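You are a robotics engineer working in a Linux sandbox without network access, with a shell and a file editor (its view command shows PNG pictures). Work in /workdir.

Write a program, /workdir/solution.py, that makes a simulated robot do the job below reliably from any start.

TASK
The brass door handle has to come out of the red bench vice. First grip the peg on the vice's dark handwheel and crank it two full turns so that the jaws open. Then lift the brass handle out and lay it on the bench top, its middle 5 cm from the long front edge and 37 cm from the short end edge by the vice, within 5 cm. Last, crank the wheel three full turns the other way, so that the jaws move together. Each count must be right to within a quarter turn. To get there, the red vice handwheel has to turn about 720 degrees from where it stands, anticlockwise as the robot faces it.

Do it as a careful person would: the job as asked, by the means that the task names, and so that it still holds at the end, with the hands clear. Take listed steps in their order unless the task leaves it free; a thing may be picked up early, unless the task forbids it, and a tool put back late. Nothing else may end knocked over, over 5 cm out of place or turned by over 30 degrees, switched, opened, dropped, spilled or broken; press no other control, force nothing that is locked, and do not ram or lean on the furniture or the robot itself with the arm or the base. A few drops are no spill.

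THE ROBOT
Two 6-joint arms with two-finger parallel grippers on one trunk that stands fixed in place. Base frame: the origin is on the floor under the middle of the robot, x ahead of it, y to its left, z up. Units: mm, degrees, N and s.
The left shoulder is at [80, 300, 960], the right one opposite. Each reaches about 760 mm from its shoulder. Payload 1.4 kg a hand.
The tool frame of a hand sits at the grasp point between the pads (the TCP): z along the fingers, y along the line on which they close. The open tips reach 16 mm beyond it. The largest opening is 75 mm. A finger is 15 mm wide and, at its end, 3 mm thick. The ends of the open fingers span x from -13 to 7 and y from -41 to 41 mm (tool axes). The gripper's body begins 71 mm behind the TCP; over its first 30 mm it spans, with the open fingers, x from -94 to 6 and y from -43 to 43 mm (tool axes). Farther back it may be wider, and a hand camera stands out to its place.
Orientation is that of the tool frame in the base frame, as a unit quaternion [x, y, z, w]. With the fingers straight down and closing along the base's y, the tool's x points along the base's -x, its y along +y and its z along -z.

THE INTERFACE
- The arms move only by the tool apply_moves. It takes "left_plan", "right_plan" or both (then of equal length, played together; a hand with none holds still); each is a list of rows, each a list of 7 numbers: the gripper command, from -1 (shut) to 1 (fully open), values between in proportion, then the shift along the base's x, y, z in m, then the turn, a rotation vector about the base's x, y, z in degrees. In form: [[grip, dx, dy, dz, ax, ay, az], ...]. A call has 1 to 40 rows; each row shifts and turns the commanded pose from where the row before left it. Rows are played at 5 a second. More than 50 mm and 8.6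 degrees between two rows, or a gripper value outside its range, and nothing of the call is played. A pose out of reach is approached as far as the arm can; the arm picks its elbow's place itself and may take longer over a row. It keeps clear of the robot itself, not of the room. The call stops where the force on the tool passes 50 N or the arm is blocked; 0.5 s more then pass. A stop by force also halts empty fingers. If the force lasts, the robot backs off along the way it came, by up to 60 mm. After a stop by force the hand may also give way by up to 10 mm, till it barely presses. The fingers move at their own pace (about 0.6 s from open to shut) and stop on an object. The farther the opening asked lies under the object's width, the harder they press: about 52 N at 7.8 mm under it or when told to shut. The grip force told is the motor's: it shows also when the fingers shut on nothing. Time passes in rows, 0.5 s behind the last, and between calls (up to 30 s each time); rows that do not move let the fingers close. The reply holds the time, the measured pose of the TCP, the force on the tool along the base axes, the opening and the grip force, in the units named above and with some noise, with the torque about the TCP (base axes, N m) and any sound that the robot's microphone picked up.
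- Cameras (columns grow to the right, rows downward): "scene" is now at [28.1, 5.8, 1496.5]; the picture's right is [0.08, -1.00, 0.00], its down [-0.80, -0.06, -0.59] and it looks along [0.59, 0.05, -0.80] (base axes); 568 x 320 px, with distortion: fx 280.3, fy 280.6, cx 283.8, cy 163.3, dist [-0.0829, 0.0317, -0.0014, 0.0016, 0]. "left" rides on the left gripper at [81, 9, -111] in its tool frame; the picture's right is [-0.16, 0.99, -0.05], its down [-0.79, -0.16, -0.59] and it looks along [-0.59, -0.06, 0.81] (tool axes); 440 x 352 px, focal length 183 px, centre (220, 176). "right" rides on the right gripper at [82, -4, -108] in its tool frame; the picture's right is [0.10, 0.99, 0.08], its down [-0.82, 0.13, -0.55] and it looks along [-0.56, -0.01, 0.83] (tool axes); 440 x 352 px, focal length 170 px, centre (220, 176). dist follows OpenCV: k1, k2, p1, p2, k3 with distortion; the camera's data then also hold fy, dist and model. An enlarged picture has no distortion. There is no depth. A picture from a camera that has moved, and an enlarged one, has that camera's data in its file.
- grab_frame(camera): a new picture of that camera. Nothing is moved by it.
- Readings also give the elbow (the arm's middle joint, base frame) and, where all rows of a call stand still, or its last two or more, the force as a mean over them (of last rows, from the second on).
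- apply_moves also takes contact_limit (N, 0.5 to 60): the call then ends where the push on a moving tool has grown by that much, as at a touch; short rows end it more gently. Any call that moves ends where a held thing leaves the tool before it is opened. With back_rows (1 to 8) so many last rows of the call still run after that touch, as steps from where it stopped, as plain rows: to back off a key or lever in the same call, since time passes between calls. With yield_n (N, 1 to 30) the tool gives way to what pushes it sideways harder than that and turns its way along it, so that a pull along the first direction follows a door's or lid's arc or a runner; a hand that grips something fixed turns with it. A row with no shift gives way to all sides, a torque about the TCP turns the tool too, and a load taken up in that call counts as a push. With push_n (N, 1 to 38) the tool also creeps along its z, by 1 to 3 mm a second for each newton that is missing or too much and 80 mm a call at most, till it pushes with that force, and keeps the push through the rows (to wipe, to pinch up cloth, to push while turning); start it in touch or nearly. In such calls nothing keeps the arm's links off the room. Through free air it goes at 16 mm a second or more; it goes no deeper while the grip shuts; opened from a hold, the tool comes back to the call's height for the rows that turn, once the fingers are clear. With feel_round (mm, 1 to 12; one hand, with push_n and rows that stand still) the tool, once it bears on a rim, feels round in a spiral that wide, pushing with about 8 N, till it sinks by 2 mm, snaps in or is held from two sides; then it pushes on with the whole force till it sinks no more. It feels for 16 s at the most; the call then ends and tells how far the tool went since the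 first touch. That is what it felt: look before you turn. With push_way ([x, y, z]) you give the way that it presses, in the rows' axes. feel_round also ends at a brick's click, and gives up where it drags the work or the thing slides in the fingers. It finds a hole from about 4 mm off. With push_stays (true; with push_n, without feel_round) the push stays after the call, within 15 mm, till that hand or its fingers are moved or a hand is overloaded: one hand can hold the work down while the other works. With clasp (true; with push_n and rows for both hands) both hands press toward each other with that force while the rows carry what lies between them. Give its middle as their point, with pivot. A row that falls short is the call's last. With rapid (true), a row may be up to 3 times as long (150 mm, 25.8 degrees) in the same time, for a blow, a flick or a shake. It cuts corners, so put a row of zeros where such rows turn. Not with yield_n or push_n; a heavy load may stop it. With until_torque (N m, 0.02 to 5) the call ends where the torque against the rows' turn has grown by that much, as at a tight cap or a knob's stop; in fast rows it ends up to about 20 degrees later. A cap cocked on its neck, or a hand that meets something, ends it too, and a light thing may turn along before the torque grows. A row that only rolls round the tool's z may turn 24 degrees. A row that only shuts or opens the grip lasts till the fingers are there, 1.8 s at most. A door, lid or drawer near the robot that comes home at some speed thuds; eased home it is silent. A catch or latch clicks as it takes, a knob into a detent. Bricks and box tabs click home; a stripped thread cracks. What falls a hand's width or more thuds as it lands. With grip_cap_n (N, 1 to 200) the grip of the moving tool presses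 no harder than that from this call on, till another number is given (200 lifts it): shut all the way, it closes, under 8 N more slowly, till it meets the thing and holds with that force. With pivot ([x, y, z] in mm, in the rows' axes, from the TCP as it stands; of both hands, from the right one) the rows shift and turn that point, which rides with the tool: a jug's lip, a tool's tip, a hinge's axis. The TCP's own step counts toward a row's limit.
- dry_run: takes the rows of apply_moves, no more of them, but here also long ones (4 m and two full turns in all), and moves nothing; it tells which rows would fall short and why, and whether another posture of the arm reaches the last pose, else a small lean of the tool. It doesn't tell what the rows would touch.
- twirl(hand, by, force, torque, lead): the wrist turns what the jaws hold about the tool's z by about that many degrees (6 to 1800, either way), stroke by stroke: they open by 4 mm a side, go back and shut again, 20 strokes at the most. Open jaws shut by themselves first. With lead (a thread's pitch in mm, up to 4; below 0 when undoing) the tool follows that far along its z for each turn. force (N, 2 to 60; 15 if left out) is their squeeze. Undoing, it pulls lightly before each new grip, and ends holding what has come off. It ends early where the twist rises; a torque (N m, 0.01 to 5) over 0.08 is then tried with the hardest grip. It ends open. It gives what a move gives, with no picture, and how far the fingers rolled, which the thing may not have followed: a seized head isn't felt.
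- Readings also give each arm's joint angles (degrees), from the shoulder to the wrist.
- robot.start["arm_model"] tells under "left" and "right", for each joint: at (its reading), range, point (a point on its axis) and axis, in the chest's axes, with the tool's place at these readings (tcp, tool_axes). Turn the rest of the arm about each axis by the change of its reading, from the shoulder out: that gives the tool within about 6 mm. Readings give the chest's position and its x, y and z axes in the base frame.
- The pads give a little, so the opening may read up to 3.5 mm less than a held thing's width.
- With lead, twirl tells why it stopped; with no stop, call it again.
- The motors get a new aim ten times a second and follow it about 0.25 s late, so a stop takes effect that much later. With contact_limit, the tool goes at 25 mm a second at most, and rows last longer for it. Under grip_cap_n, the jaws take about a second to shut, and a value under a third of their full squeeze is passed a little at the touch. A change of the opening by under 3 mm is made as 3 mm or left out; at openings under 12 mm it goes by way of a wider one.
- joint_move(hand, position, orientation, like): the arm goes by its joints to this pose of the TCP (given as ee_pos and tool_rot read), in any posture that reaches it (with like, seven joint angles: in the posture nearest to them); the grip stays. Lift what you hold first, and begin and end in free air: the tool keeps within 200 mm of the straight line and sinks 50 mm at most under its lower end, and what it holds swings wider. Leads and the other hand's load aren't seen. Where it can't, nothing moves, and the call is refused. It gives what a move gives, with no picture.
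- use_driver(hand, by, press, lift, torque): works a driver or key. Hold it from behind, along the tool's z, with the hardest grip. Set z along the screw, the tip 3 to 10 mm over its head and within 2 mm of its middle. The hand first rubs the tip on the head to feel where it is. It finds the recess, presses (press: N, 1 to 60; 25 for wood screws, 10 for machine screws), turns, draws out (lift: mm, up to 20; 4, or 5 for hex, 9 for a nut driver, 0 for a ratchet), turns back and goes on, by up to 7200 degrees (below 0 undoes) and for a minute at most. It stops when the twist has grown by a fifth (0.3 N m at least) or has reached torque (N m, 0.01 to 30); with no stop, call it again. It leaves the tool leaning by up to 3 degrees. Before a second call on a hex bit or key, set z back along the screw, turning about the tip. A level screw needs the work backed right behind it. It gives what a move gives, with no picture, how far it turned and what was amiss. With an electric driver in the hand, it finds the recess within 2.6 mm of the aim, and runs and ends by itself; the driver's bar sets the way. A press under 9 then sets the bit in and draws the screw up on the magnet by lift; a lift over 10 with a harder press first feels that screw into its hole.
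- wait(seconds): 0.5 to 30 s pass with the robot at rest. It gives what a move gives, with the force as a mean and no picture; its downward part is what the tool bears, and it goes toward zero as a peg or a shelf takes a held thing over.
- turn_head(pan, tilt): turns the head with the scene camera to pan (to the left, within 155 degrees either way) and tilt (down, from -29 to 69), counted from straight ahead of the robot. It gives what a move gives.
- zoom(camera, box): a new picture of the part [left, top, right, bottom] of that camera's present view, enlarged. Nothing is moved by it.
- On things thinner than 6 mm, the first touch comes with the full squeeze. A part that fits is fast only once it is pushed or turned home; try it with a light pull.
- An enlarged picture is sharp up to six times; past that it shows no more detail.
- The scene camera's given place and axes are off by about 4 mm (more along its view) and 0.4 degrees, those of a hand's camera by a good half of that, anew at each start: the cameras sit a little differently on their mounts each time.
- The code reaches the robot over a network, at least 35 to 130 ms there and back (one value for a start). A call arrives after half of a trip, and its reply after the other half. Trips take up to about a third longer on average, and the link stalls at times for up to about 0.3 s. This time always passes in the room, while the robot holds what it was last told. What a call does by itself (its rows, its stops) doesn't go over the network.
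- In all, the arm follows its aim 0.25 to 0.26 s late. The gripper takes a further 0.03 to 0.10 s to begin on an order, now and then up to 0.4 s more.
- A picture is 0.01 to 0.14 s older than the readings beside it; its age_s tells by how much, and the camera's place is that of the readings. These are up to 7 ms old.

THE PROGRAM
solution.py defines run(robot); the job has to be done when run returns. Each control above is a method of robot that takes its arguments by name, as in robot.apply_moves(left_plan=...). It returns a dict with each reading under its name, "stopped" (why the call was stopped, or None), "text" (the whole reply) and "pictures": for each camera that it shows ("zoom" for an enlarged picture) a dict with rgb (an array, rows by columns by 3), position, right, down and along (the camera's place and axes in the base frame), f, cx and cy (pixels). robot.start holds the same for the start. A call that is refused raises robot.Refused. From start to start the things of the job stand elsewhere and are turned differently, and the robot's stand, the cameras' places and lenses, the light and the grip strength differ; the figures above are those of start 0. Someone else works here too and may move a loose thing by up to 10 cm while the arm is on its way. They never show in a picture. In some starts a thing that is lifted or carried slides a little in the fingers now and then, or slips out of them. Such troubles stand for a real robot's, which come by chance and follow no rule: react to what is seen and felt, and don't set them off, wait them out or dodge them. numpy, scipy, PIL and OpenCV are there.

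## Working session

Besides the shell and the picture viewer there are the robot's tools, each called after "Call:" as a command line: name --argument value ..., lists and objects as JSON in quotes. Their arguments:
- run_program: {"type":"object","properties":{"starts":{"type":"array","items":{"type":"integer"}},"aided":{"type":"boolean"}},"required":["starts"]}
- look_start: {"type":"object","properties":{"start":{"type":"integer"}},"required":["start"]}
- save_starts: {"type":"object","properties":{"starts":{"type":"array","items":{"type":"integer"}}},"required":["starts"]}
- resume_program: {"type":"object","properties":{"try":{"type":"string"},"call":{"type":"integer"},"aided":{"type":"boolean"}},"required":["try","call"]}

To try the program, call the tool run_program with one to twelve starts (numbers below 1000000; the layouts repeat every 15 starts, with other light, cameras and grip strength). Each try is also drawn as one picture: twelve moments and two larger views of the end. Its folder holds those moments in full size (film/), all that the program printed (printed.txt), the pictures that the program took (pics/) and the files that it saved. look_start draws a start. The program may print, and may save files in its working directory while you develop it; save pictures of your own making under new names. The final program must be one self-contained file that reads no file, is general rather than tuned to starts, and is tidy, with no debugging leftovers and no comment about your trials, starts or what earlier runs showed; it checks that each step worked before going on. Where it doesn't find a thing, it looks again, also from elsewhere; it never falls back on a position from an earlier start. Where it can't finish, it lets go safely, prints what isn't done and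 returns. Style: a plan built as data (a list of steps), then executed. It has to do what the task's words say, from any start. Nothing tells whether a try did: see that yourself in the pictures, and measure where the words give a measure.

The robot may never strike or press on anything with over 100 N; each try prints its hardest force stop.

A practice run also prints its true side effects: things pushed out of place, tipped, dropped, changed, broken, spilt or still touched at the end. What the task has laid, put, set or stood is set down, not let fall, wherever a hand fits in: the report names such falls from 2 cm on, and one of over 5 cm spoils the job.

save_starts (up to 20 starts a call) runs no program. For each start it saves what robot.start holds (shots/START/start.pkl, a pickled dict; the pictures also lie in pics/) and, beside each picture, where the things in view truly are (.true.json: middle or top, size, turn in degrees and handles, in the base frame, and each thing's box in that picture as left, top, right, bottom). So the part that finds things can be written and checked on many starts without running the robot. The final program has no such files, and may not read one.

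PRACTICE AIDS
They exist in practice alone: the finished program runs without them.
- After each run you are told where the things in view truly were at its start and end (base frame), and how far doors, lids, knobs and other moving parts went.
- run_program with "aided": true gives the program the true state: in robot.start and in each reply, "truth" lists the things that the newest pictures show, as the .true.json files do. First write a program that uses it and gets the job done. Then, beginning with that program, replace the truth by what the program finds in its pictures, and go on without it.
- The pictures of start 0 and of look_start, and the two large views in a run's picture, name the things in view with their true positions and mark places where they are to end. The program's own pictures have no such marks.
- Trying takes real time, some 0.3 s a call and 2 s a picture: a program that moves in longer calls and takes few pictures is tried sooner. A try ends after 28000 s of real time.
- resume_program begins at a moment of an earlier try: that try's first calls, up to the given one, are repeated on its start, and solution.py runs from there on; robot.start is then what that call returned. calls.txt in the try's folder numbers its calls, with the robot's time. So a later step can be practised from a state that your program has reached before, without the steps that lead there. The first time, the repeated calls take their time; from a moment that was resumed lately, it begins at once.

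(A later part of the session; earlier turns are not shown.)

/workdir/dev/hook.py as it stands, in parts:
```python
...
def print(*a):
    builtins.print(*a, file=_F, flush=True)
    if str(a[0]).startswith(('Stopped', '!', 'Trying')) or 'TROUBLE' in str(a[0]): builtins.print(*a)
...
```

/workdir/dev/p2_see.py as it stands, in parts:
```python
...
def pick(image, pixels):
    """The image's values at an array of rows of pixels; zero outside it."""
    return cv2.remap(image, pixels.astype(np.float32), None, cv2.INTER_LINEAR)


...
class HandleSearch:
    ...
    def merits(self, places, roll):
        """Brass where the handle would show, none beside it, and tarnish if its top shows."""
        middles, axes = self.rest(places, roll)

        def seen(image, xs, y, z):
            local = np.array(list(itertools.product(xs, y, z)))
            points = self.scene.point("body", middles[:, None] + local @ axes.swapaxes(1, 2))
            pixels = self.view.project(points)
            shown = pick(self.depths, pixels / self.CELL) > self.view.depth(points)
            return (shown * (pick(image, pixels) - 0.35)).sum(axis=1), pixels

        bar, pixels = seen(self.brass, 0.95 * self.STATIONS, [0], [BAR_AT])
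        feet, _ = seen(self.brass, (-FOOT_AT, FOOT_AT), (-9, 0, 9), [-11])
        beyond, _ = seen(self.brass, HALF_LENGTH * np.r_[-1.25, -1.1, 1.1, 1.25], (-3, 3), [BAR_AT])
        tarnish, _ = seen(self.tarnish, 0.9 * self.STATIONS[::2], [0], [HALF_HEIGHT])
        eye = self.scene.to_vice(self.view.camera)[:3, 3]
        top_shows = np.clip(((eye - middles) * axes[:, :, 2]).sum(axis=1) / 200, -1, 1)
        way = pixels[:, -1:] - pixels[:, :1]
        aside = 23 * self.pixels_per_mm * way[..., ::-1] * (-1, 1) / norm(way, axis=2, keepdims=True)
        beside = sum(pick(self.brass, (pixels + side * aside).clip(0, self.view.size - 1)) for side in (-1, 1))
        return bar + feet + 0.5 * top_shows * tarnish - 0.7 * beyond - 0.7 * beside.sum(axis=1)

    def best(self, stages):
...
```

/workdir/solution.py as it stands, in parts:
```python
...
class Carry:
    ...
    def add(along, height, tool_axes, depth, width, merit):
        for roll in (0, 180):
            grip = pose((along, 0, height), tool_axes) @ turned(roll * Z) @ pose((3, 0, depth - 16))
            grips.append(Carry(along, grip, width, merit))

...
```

```bash
sed -n 860,1411p /workdir/solution.py
```

```text
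    def hand_view(self, arm, point, times=1.5):
        """An enlarged picture round the point from the hand's camera."""
        at_start = View(self.robot.start["pictures"][arm.side])
        in_hand = apply(np.linalg.inv(arm.tool), point)
        pixel = at_start.project(apply(arm.model_tool, in_hand))
        arm.reply = self.robot.wait(seconds=0.5)
        picture = self.zoom(arm.side, at_start.size, pixel, times)
        return View(picture, arm.reading, arm.gap).corrected(arm.error)

    def rest_hands(self, farther=0):
        """Take both hands up and aside, out of the line of sight to the vice."""
        for arm in self.arms:
            place = arm.rest_pose(max(35, arm.outward * bearing(self.scene.origin) + 30) + farther)
            if norm(step_between(arm.tool, place)[:3]) > 30:
                arm.travel(self.scene, place)

    def looks(self, point, height):
        """Views of the point from the head, each with the head and the hands placed differently."""
        for aside, farther in ((0, 0), (14, 15), (-14, 30)):
            self.rest_hands(farther)
            yield self.head_view(point, height, aside)


def search_vice(job):
    """Look all round for the vice; True once it is recognised."""
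    for pan in (None, 0, 50, -50, 100, -100):
        if pan is not None:
            job.turn_head(pan, 45)
        for spot in red_spots(job.wide, job.robot.start["chest position"][2])[:3]:
            view = job.head_view(spot, 380)
            scene = recognise_vice(view, spot)
            if min(agreement(view, scene, (group,)) for group in ("body", "slide")) > GOOD_FIT:
                job.scene = seek_bench_corner(view, seek_peg(view, scene))
                return True
    return False


def find_vice(job):
    if search_vice(job):
        return
    for arm in job.arms:        # an arm may hide it
        arm.move([raised(arm.tool, 130), arm.rest_pose(35)], contact_limit=20)
    if not search_vice(job):
        raise Trouble("no vice is in sight")


def survey(job):
    """Fit the vice, its peg, the handle and the bench's corner with the arms out of the way."""
    for view in job.looks(job.scene.point("body", (-20, -40, 0)), 320):
        scene, _ = refine(job.scene, [view], FIRST_DOUBTS, ("body", "slide"))
        scene = seek_bench_corner(view, seek_peg(view, scene))
        scene = best_guess(view, [scene.changed({"handle": np.r_[x, np.zeros(5)]})
                                  for x in range(-30, 31, 2)], "handle")
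        scene, (view,) = refine(scene, [view], FIRST_DOUBTS, reaches=(6, 5, 4, 3))
        if min(agreement(view, scene, (group,)) for group in EVERYTHING) > 0.8 * GOOD_FIT:
            job.scene, job.wheel_goal = scene, scene.peg
            return
    raise Trouble("the peg, the handle and the bench's corner were not all made out")


def overview(job, arm, point):
    """The vice as the hand's camera sees it from well above the bench, or None."""
    facing = pose(point, rotation(bearing(point - arm.pivots[0]) * Z))
    tools = [drawn_back(facing @ turned(pitch * Y), distance)
             for distance in (260, 340, 420, 500) for pitch in (130, 145, 115)]
    job.rest_hands()
    for tool in arm.within_reach(tools)[:3]:
        arm.travel(job.scene, tool)
        view = job.hand_view(arm, point, norm(tool[:3, 3] - point) / 150)
        view = align_hand_view(view, job.scene, VICE, point)
        if agreement(view, job.scene, VICE) > GOOD_FIT:
            return view
    return None


def measure(job):
    """Learn the size of things, and so their distance, from the hands' lines of sight."""
    point = job.scene.point("body", (0, -30, 0))
    views = [job.head_view(point, 320), *(overview(job, arm, point) for arm in job.arms)]
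    views = [view for view in views if view is not None]
    if len(views) < 2:
        raise Trouble("neither hand's camera made out the vice")
    job.scene, _ = refine(job.scene, views, {**FIRST_DOUBTS, "scale": 0.04}, reaches=(6, 5, 4, 3))


def read_wheel(job):
    """Correct the count of the strokes by the peg's angle as the head sees it."""
    expected = job.scene
    for view in job.looks(expected.point("body", (0, -50, 0)), 260):
        scene, (view,) = refine(expected, [view], WHEEL_DOUBTS, ("body", "slide"))
        scene, (view,) = refine(seek_peg(view, scene), [view], WHEEL_DOUBTS, VICE, (5, 4, 3))
        if min(agreement(view, scene, (group,)) for group in VICE) > 0.8 * GOOD_FIT:
            job.scene = expected.cranked(scene.peg - expected.peg)
            return
    raise Trouble("the wheel could not be read")


def calibrate(job, arm, tools, groups, point, doubts):
    """Learn the hand's error from a picture of the groups, taken from the first pose that serves."""
    for tool in tools:
        arm.travel(job.scene, tool)
        view = align_hand_view(job.hand_view(arm, point), job.scene, groups, point)
        scene, (view,) = refine(job.scene, [view], doubts)
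        if agreement(view, scene, groups) > GOOD_FIT and norm(view.error / view.doubt) < 7:
            job.scene, arm.error = scene, view.error
            return view
    raise Mishap(f"the {arm.side} hand's camera did not make out what it was to grip")


# ------------------------------------------------------------------ cranking
# The peg is fixed to the wheel, so the hand has to roll with it: the wheel is
# cranked in strokes, and between them the open hand rolls back round the peg.

LONGEST_STROKE = 180


def peg_grip(scene, roll, tilt, short=0):
    """The hand's pose on the peg (or short of it), tilted and then rolled round the peg."""
    place = scene.to_vice(pose(scene.point("peg", (CRANK_RADIUS, PEG_END + 20 - short, 0))))
    axes = rotation(-roll * Y) @ rotation(-tilt * X) @ np.column_stack([-Z, -X, Y])
    return scene.to_base(pose(place[:3, 3], axes)) @ pose((6, 0, 3))


def stroke_poses(scene, roll, tilt, angle, every=7.5):
    return [peg_grip(scene.cranked(a), roll + a, tilt)
            for a in np.linspace(0, angle, int(np.ceil(abs(angle) / every)) + 1)]


def plan_stroke(arm, scene, remaining):
    """Roll, tilt and angle of the longest stroke that the arm can make."""
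    for longest in range(LONGEST_STROKE, 0, -30):
        angle = remaining / np.ceil(abs(remaining) / (longest + 8))
        for tilt in (0, 15, 30):
            rolls = [middle - angle / 2 for middle in (0, -15, 15, -30, 30)]
            room, roll = max((arm.room(stroke_poses(scene, r, tilt, angle, 30)), r) for r in rolls)
            if room > 7:
                return roll, tilt, angle
    raise Trouble("the wheel is out of reach")


def crank_arm(job):
    """The arm that reaches round the wheel most easily."""
    def ease(arm):
        return max(arm.room([peg_grip(job.scene.cranked(a), 0, tilt) for a in range(0, 360, 60)])
                   for tilt in (0, 15, 30))
    return max(job.arms, key=ease)


def reach_peg(job, arm):
    """Look at the peg from the hand, then put the open fingers round it."""
    looks = [peg_grip(job.scene, roll, tilt, 85) for roll in (0, -30, 30) for tilt in (15, 30, 45, 60)]
    calibrate(job, arm, arm.within_reach(looks)[:4], VICE, job.scene.point("slide", (0, -90, 0)), {})
    roll, tilt, _ = plan_stroke(arm, job.scene, job.wheel_goal - job.scene.peg)
    for way_in in ((roll, tilt), (0, 15), (0, 30)):
        tools = [peg_grip(job.scene, *way_in, short) for short in (55, 25, 0)]
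        if arm.room(tools) > 5:
            arm.travel(job.scene, tools[0])
            arm.settle(tools[0], 3)
            arm.move(tools, 50)
            return way_in
    raise Trouble("the peg is out of reach")


def make_stroke(job, arm, held):
    """Roll back from the (roll, tilt) held, grip and crank. Returns those at the end, and success."""
    roll, tilt, angle = plan_stroke(arm, job.scene, job.wheel_goal - job.scene.peg)
    count = int(norm(np.subtract(held, (roll, tilt))) / 8) + 2
    arm.relax()
    arm.move([peg_grip(job.scene, *between) for between in np.linspace(held, (roll, tilt), count)])
    if arm.settle(peg_grip(job.scene, roll, tilt), 3) > 10:
        return (roll, tilt), False
    before = arm.tool
    arm.set_fingers(0)
    went_well = holds_peg(job, arm)
    if went_well:
        arm.relax()
        went_well = arm.move(stroke_poses(job.scene, roll, tilt, angle)) and holds_peg(job, arm)
    rolled = -step_between(before, arm.tool)[3:] @ job.scene.frame[:3, 1]
    rolled = angle / 2 + wrap(rolled - angle / 2)
    job.scene = job.scene.cranked(rolled)
    arm.set_fingers(WIDE_OPEN)
    return (roll + rolled, tilt), went_well and abs(rolled) > abs(angle) / 2


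def holds_peg(job, arm):
    return abs(arm.gap - 2 * PEG_RADIUS * job.scene.scale) < 4


def leave_peg(job, arm, held):
    for way_out in (held, (0, 15), (0, 30)):
        tools = [peg_grip(job.scene, *between) for between in np.linspace(held, way_out, 6)]
        tools += [peg_grip(job.scene, *way_out, short) for short in (30, 60)]
        if arm.room(tools) > 3:
            break
    arm.relax()
    arm.move(tools, 80)


def crank(job, turns):
    """Crank the wheel by its peg; turns above zero are anticlockwise and open the jaws."""
    job.wheel_goal += 360 * turns
    arm = crank_arm(job)
    for attempts_left in reversed(range(ATTEMPTS + 1)):
        read_wheel(job)
        off = abs(job.wheel_goal - job.scene.peg)
        if off < 25:
            return
        if not attempts_left:
            raise Trouble(f"the wheel is {off:.0f} degrees off its count")
        try:
            held, went_well = reach_peg(job, arm), True
        except Mishap as mishap:
            print(f"Trying again: {mishap}")
            continue
        while went_well and abs(job.wheel_goal - job.scene.peg) > 12:
            held, went_well = make_stroke(job, arm, held)
        leave_peg(job, arm, held)


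# ---------------------------------------------------------------- the handle
# In the vice the handle lies under the jaws' pads and only its ends stick out.
# It is taken by a foot, moved to the middle of the gap and lifted between the pads
# till its other foot passes over the slide. It is heavy and the bench's edge is
# near, so it is carried low.

FOOT_SECTION = np.array([(y * side, z) for y, z in ((HALF_WIDTH, -HALF_HEIGHT), (12, HALF_HEIGHT))
                         for side in (-1, 1)])
BAR_SECTION = np.array(list(itertools.product((-12, 12), (5, HALF_HEIGHT))))
FOOT_SLANTS = (0, 46, 53, 90, 127, 134, 180, 226, 233, 270, 307, 314)   # across faces or diagonals
BAR_SLANTS = {0: 12, 15: 8, 27: 9, 35: 3, 45: -25, 60: -20, 75: 3, 90: 12}     # and their merits
SPARE = 18          # how much wider than the handle the fingers open
EMPTY = 8           # fingers that are closer than this hold nothing
OVER_JAWS = JAW_TOP + HALF_HEIGHT + 22
OVER_BENCH = BENCH_TOP + HALF_HEIGHT + 38
SAG = 45            # how far the soft arm sinks under the handle's weight
FREE_PLAY = 40      # how far the handle can be drawn along the jaws before a foot nears the slide


@dataclass(eq=False)
class Carry:
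    """One way to take the handle to its place. Poses of the handle are in the vice frame."""

    along: float        # where on the handle the fingers are
    grip: np.ndarray    # the tool's pose in the handle's frame
    width: float
    merit: float
    arm: Arm = None
    landing: np.ndarray = None

    @property
    def has_turned(self):
        """Whether the fingers' gap tells that the handle has turned between them."""
        return abs(self.arm.gap - self.width) > 5

    def tool(self, scene, handle):
        return scene.to_base(handle @ self.grip)

    def tipped(self, handle, dip, roll=0):
        """The handle turned about the grip: its far end dipped, and rolled along its length."""
        pivot = apply(handle, self.along * X)
        return pose(pivot) @ turned((roll, -np.sign(self.along) * dip, 0)) @ pose(-pivot) @ handle


@functools.lru_cache(None)
def handle_grips():
    """Grips across a foot, across the bar and on a foot's flanks.

    Each is slanted round the handle and leans along it. Far from the handle's
    middle only a grip across a diagonal keeps it from swinging down.
    """
    grips = []

    def axes(slant, lean=0):
        return rotation(slant * X) @ rotation((180 + lean) * Y)

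    def add(along, height, tool_axes, depth, width, merit):
        for roll in (0, 180):
            grip = pose((along, 0, height), tool_axes) @ turned(roll * Z) @ pose((3, 0, depth - 16))
            grips.append(Carry(along, grip, width, merit))

    feet = (-FOOT_AT, FOOT_AT)
    for along, slant, lean in itertools.product(feet, FOOT_SLANTS, range(-60, 61, 5)):
        add(along, 0, axes(slant, lean), 12, np.ptp(FOOT_SECTION @ axes(slant)[1:, 1]),
            (0 if slant % 90 else -8) - abs(lean) / 10)
    for along, first, lean, depth in itertools.product(
            (-45, -20, 0, 20, 45), BAR_SLANTS, range(-50, 51, 10), (12, 4)):
        for slant in {first % 360, -first % 360, 180 - first, 180 + first}:
            add(along, BAR_AT, axes(slant, lean), depth, np.ptp(BAR_SECTION @ axes(slant)[1:, 1]),
                BAR_SLANTS[first] + depth - along ** 2 / 45 - abs(lean) / 10)
    for along, slant in itertools.product(feet, range(90, 271, 10)):
        add(along, -9, axes(slant) @ rotation(90 * Z), 8, 20, -30)
    return grips


def levelled(handle, point, yaw=0):
    """The handle level at that point, with the same face up."""
    roll = Rotation.from_matrix(handle[:3, :3]).as_euler("ZYX", degrees=True)[2]
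    return pose(point) @ turned(yaw * Z) @ turned(90 * round(roll / 90) * X)


def between_jaws(scene):
    x, y, z = apply(scene.handle, np.outer(HandleSearch.STATIONS, X)).T
    return np.any((abs(x) < 55) & (-scene.gap - 5 < y) & (y < 5) & (z < JAW_TOP))


def way_out(scene, carry, aside=0, higher=0):
    """The handle's poses as it is lifted clear. The gripped end enters between the pads first."""
    x, y, z = scene.handle[:3, 3]
    if not between_jaws(scene):
        return [raised(scene.handle, up) for up in (20, 32 if x > 120 else max(OVER_JAWS - z, 32))]
    middle = aside - scene.gap / 2
    centred = nudge(scene.handle, np.r_[0, middle - y, 0, 0, 0, -bearing(scene.handle[:, 0])])
    far_foot = apply(centred, np.insert(FOOT_SECTION, 0, -FOOT_AT, axis=1))[:, 2].min()
    up = np.clip(SLIDE_TOP + 26 - far_foot, 28, 48)
    drawn = max(FREE_PLAY - x, 0) if carry.along > 0 else 0
    way = [carry.tipped(pose((a * drawn, 0, b * up)) @ centred, c * up)
           for a, b, c in ((0.3, 0.3, 0.12), (0.7, 0.65, 0.2), (1, 1, 0.2))]
    if carry.along < 0:
        return way + [levelled(centred, (x, middle, OVER_JAWS))]
    way += [pose((max(stop - x, drawn), 0, up + higher)) @ centred for stop in (FREE_PLAY, 85, 125)]
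    return way + [levelled(centred, (max(x, 160), middle, OVER_BENCH))]


def over_landing(scene, carry):
    height = way_out(scene, carry)[-1][2, 3]
    return levelled(carry.landing, (*carry.landing[:2, 3], height), bearing(carry.landing[:, 0]))


def landings(scene, carry, goal):
    """Poses in which to set the handle down, tipped a little to keep the hand off the bench."""
    askew = bearing(scene.handle[:, 0])
    for yaw in (0, -20, 20) if abs(askew) < 20 else np.linspace(0, askew, 4):
        handle = levelled(scene.handle, goal + 20 * ramp(abs(yaw), 20, 45) * Y, yaw)
        _, forward, up = (handle @ carry.grip)[:3, 2]
        yield carry.tipped(raised(handle, 5), 2, -np.degrees(np.arctan2(forward, -up)) / 4.5), abs(yaw)


def room_for(scene, carry):
    """The arm's least room over the whole carry, for which it has to aim high."""
    tool = carry.tool(scene, scene.handle)
    aloft = [raised(carry.tool(scene, handle), SAG)
             for handle in (*way_out(scene, carry), over_landing(scene, carry))]
    return carry.arm.room([drawn_back(tool, 70), tool, *aloft, carry.tool(scene, carry.landing)])


def clear_carries(scene, goal):
    """The grips and landings in which the hand keeps off the vice and the bench."""
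    for carry in handle_grips():
        tool = carry.tool(scene, scene.handle)
        if tool[2, 2] > -0.3:
            continue
        hand, shut = hand_points(round(carry.width + SPARE)), hand_points(round(carry.width))
        clear = min(scene.clearance(apply(tool, hand), VICE),
                    scene.clearance(apply(tool, hand), ("bench",)) + 10)
        if clear < 4:
            continue
        tools = [drawn_back(tool, 30)] + [carry.tool(scene, h) for h in way_out(scene, carry)]
        clear = min(clear, *(scene.clearance(apply(tool, shut), VICE) for tool in tools))
        for landing, askew in landings(scene, carry, goal):
            last = carry.tool(scene, landing)
            least = min(clear, scene.clearance(apply(last, hand), VICE),
                        scene.clearance(apply(last, shut[shut[:, 2] < -30]), ("bench",)) + 6)
            if least > 3:
                merit = carry.merit + 45 * np.sqrt(ramp(least, 3, 17)) - askew
                yield replace(carry, landing=landing, merit=merit)


def plan_carry(job, goal):
    """The arm, grip and landing with the most room to take the handle to the goal, or None."""
    scene, best, best_merit = job.scene, None, -np.inf
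    for carry in sorted(clear_carries(scene, goal), key=lambda carry: -carry.merit):
        tool = carry.tool(scene, scene.handle)
        merit = carry.merit - 10 * sum(norm(step_between(tool, old)) < 30 for old in job.tried)
        for option in (replace(carry, arm=arm) for arm in job.arms if merit + 40 > best_merit):
            ease = 40 * np.sqrt(ramp(room_for(scene, option), 1, 25))
            if ease and merit + ease > best_merit:
                best, best_merit = option, merit + ease
    return best


def find_handle(job):
    """Seek the handle round its last place; if it has moved, make sure in a close view."""
    last = job.scene.point("body", (*job.scene.handle[:2, 3], -15))
    for view in job.looks(last, 260):
        scene = seek_handle(view, job.scene) or seek_handle(job.head_view(last, 440), job.scene)
        if scene and norm(scene.point("handle") - last) > 45:
            view = job.head_view(scene.point("handle"), 260)
            scene = seek_handle(view, scene)
        if scene:
            job.scene = scene
            return view
    raise Trouble("the handle is not in sight")


def choose_carry(job, goal):
    """Plan a carry and learn that hand's error; plan anew if the error leaves little room."""
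    carry = None
    for _ in range(2):
        carry = plan_carry(job, goal) or carry
        if carry is None:
            raise Trouble("no arm can take the handle to its place")
        tool = carry.tool(job.scene, job.scene.handle)
        groups = (*VICE, "handle") if norm(tool[:3, 3] - job.scene.origin) < 130 else ("handle",)
        job.tried.append(tool)
        calibrate(job, carry.arm, [drawn_back(tool, 70), drawn_back(tool, 100)], groups,
                  job.scene.point("handle", 0.5 * carry.along * X), {"handle": (4, 3, 1, 3, 2, 2)})
        if room_for(job.scene, carry) > 6:
            break
    return carry


def grip_handle(job, carry):
    """Put the fingers round the handle, wider where there is room, and shut them."""
    arm, tool = carry.arm, carry.tool(job.scene, job.scene.handle)
    narrow, wide = (job.scene.clearance(apply(tool, hand_points(round(carry.width + spare))), FIXTURES)
                    for spare in (SPARE, 2 * SPARE))
    arm.opening = carry.width + SPARE * (2 if wide > min(narrow - 2, 20) else 1)
    for short in (40, 0):
        arm.move([drawn_back(tool, short)], 50)
        if arm.settle(drawn_back(tool, short), 2.5, 3) > 9:
            raise Mishap("the hand did not get to the handle")
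    arm.set_fingers(0, 4)
    leeway = 5 if abs(carry.along) == FOOT_AT else 16       # the bar may turn to lie flat on the pads
    if arm.gap < EMPTY or abs(arm.gap - carry.width * job.scene.scale) > leeway:
        raise Mishap("the fingers did not get a good hold of the handle")
    job.carry, job.laid = replace(carry, width=arm.gap), False


def end_carry(job):
    """Note where the handle left the hand."""
    handle = job.scene.to_vice(job.carry.arm.tool) @ np.linalg.inv(job.carry.grip)
    job.scene, job.carry = replace(job.scene, handle=handle), None


def carry_to(job, handle, speed=50, within=3, tries=4):
    """Bring the held handle to that pose; return how far it stays off."""
    carry, arm = job.carry, job.carry.arm
    tool = carry.tool(job.scene, handle)
    miss = arm.settle(tool, within, tries * arm.move([tool], speed))
    if arm.gap < EMPTY:
        end_carry(job)
        raise Mishap("the handle slipped out of the fingers")
    return miss


def lift_handle(job):
    """Lift the handle clear; if it catches, go back a little and try higher and to the side."""
    carry, arm, reached = job.carry, job.carry.arm, 0
    for aside, higher in ((0, 0), (5, 15), (-5, 30)):
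        way = way_out(job.scene, carry, aside, higher)
        for reached in range(max(reached - 2, 0), len(way)):
            trim, miss = arm.trim, carry_to(job, way[reached], within=4 if reached else 2.5)
            if miss > 20 or miss > 8 and arm.reply[f"{arm.side}_force"][2] < -9:
                break
        else:
            return
        arm.trim = trim
        arm.move([arm.tool], 50)
        if carry.has_turned:
            break
    raise Mishap("the handle catches in the vice")


def lay_handle(job):
    carry = job.carry
    carry_to(job, over_landing(job.scene, carry), 100, tries=0)
    if not carry.has_turned:
        carry_to(job, raised(carry.landing, 20), 80, 5, 2)
    if not carry.has_turned:
        carry.arm.relax()
        carry_to(job, carry.landing, 35, tries=0)
    let_go(job)


def set_down(job):
    """Lower the handle till it rests. If it hangs by one end, lay it over away from the vice."""
    arm, away = job.carry.arm, job.scene.frame[:3, 0]
    arm.lower()
    height = job.scene.clearance([arm.tool[:3, 3]], FIXTURES) - HALF_HEIGHT
    if height > 40 and arm.gap > EMPTY:
        arc = [np.sin(angle) * away + (np.cos(angle) - 1) * Z for angle in np.radians((30, 60, 90))]
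        arm.relax()
        arm.move([pose(height * shift) @ arm.tool for shift in arc], 40)
    job.laid = arm.gap > EMPTY
    end_carry(job)


def let_go(job):
    """Set down what is held, open the fingers and draw the hands back."""
    if job.carry:
        set_down(job)
    for arm in job.arms:
        near = job.scene.clearance(apply(arm.tool, hand_points(WIDE_OPEN))) < 25
        if near or arm.opening < WIDE_OPEN - 2:
            arm.relax()
            arm.set_fingers(max(arm.opening, arm.gap + 12))
            arm.move([drawn_back(arm.tool, 25), raised(drawn_back(arm.tool, 60), 15)], 40)


def move_handle(job, from_front, from_end):
    """Lay the handle on the bench, its middle that far from the two edges, unless it lies there."""
    scene = job.scene
    goal = np.array([scene.end + from_end / scene.scale, scene.front + from_front / scene.scale,
                     BENCH_TOP + HALF_HEIGHT])
    for attempts_left in reversed(range(ATTEMPTS + 1)):
        find_handle(job)
        off = norm(job.scene.handle[:3, 3] - goal)
        if job.laid and off < 30:
            return
        if not attempts_left:
            raise Trouble(f"the handle is {off:.0f} mm from its place")
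        try:
            grip_handle(job, choose_carry(job, goal))
            lift_handle(job)
            lay_handle(job)
        except Mishap as mishap:
            print(f"Trying again: {mishap}")
            let_go(job)


# ------------------------------------------------------------------ the plan

HANDLE_PLACE = {"from_front": 50, "from_end": 370}
PLAN = [
    ("find the vice", find_vice, {}),
    ("survey the vice, the handle and the bench", survey, {}),
    ("measure their size and distance", measure, {}),
    ("crank the jaws open by two turns", crank, {"turns": 2}),
    ("lay the handle on the bench", move_handle, HANDLE_PLACE),
    ("crank the jaws together by three turns", crank, {"turns": -3}),
    ("see that the handle still lies in its place", move_handle, HANDLE_PLACE),
]


def stand_down(job):
    """Set down what is held and take the hands clear."""
    if job.scene is not None:
        with contextlib.suppress(Trouble, job.robot.Refused):
            let_go(job)
            job.rest_hands()


def run(robot):
    job = Job(robot)
    for number, (name, step, arguments) in enumerate(PLAN):
        try:
            step(job, **arguments)
        except (Trouble, robot.Refused) as trouble:
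            stand_down(job)
            print(f"Stopped: {trouble}. Not done:", "; ".join(entry[0] for entry in PLAN[number:]))
            return
        print(f"Done: {name}")
```

```bash
cd /workdir && awk 'length>110{print FILENAME": "FNR": "length}' solution.py; python3 -m pyflakes solution.py 2>&1 | head; python3 - <<'E'
import ast,re,collections
src=open('/workdir/solution.py').read()
t=ast.parse(src)
names=set()
for n in ast.walk(t):
    if isinstance(n,(ast.FunctionDef,ast.ClassDef)): names.add(n.name)
for n in t.body:
    if isinstance(n,ast.Assign):
        for x in n.targets:
            for m in ast.walk(x):
                if isinstance(m,ast.Name): names.add(m.id)
for n in ast.walk(t):
    if isinstance(n,ast.Attribute) and isinstance(n.ctx,ast.Store): names.add(n.attr)
for n in sorted(names):
    c=len(re.findall(r'\b'+n+r'\b',src))
    if c<2: print('unused',n)
E
grep -n "open(\|truth\|pickle\|imwrite\|import os" solution.py; cat dev/hook.py; cat dev/mk.sh; ls /workdir; ls /workdir/tries 2>/dev/null | tail -5
```

```text
solution.py: 616: 111
python3.13: No module named pyflakes
unused run


# ===== DEV HOOK =====
import pickle, time as _time
from PIL import Image as _Image
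np.set_printoptions(precision=1, suppress=True, linewidth=200)
_LOG = []
_JOB = []
def _draw(view, scene):
    o = Outline(view, scene, set(EVERYTHING) - ({'bench'} if view.on_hand else set())); w = o.match(3); d = norm(o.targets - o.pixels, axis=1)
    im = view.rgb.copy(); im[view.free == 0] = im[view.free == 0] * 0.7
    for p, ok in zip(o.pixels, (d < 1.6) & (w > .15)): cv2.circle(im, (int(p[0] + .5), int(p[1] + .5)), 1, (0, 255, 0) if ok else (0, 128, 255), -1)
    return im
def _sc(s):
    return f"o{s.origin} yaw {s.yaw:.1f} s {s.scale:.3f} gap {s.gap:.1f} peg {s.peg:.0f} fe {s.front:.0f} {s.end:.0f} h{step_between(np.eye(4), s.handle)} hb{s.point('handle')}"
def _wrap(name):
    f = globals()[name]
    def g(job, *a, **k):
        t = _time.process_time()
        try:
            r = f(job, *a, **k)
        except Trouble as e:
            print(f"<{name}> TROUBLE {e}"); raise
        print(f"<{name}> cpu {_time.process_time() - t:.1f}", _sc(job.scene) if job.scene else None, r if isinstance(r, (bool, np.bool_, float, str)) else '')
        if isinstance(r, View):
            print('   err', r.error, 'agree', [round(float(agreement(r, job.scene, (g,))), 2) for g in EVERYTHING])
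            _Image.fromarray(_draw(r, job.scene)).save(f'fit{len(_LOG):02d}.png')
        if isinstance(r, Carry): print('   carry', r.arm.side, r.along, round(r.width), round(r.merit), r.grip[:3, 2] * 100, r.grip[:3, 0] * 100)
        _LOG.append((name, dict(job.scene.__dict__) if job.scene else None, [(a.error, a.trim, a.aim, a.opening) for a in job.arms], _N[0]))
        return r
    globals()[name] = g
    for i, e in enumerate(PLAN):
        if e[1] is f: PLAN[i] = (e[0], g, e[2])
for _n in "find_vice survey overview measure read_wheel calibrate make_stroke crank grip_handle lift_handle lay_handle see_handle find_handle plan_carry let_go".split():
    if _n in globals(): _wrap(_n)
_play = Arm.play
def _play2(self, steps, **o):
    r = _play(self, steps, **o)
    R = self.reply
    print(f"  #{_N[0]} {self.side[0]} t{R['t']:.0f} n{len(steps)} p{self.tool[:3,3]} lag{step_between(self.reading, self.aim)} F{np.array(R[self.side+'_force'])} M{np.array(R[self.side+'_moment'])*100} gap {self.gap} q{self.angles.round()}", '' if r else ('STOP', R['stopped'], R['text'][:200]))
    return r
Arm.play = _play2
_N = [0]
_PICS = []
class _Spy:
    def __init__(s, r): s.r = r; s.start = r.start; s.Refused = r.Refused
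    def __getattr__(s, n):
        def f(**k):
            _N[0] += 1
            r = getattr(s.r, n)(**k)
            if r.get('pictures'): _PICS.append((_N[0], r['pictures'], r.get('truth'), [(a.reading, a.gap, a.error) for a in _JOB[0].arms]))
            return r
        return f
_init = Job.__init__
def _init2(self, robot):
    _init(self, robot); _JOB.append(self)
Job.__init__ = _init2
import builtins
_F = open('log.txt', 'w')
def print(*a):
    builtins.print(*a, file=_F, flush=True)
    if str(a[0]).startswith(('Stopped', '!', 'Trying')) or 'TROUBLE' in str(a[0]): builtins.print(*a)
_run = run
def run(robot):
    try: _run(_Spy(robot))
    except Exception:
        import traceback; print('! CRASH', traceback.format_exc()[-500:])
    finally: pickle.dump((_LOG, _PICS, robot.start), open('out.pkl', 'wb'))
#!/bin/bash
# usage: mk.sh [hook.py ...]
cd /workdir/dev; cat p[0-9]_*.py "$@" > ../solution.py; python3 -m py_compile ../solution.py && wc -l ../solution.py; rm -rf ../__pycache__
dev
pics
runs
shots
solution.py
start0
```

```bash
cd /workdir/dev && cat ed.py && python3 - <<'E'
from ed import *
import re
def rep(f,a,b):
    s=open(f).read(); assert s.count(a)==1,(f,a,s.count(a)); open(f,'w').write(s.replace(a,b))
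rep('p2_see.py','''        beside = sum(pick(self.brass, (pixels + side * aside).clip(0, self.view.size - 1)) for side in (-1, 1))
''','''        beside = sum(pick(self.brass, (pixels + side * aside).clip(0, self.view.size - 1))
                     for side in (-1, 1))
''')
rep('p4_job.py','''            job.scene, arm.error = scene, view.error
            return view
''','''            job.scene, arm.error = scene, view.error
            return
''')
rep('p5_handle.py','''            job.scene = scene
            return view
''','''            job.scene = scene
            return
''')
E
./mk.sh && awk 'length>110' ../solution.py | wc -l; cp ../solution.py clean_v1.py; ls /workdir/runs | tail -3
```

```text
def sub(f,pairs):
    s=open(f).read()
    for a,b in pairs:
        assert s.count(a)==1,(f,a,s.count(a)); s=s.replace(a,b)
    open(f,'w').write(s)
def between(f,a,b,new):
    s=open(f).read(); i=s.index(a); k=s.index(b,i) if b else len(s); open(f,'w').write(s[:i]+new+s[k:])
1412 ../solution.py
0
024_start2
024_start29
024_start8
```

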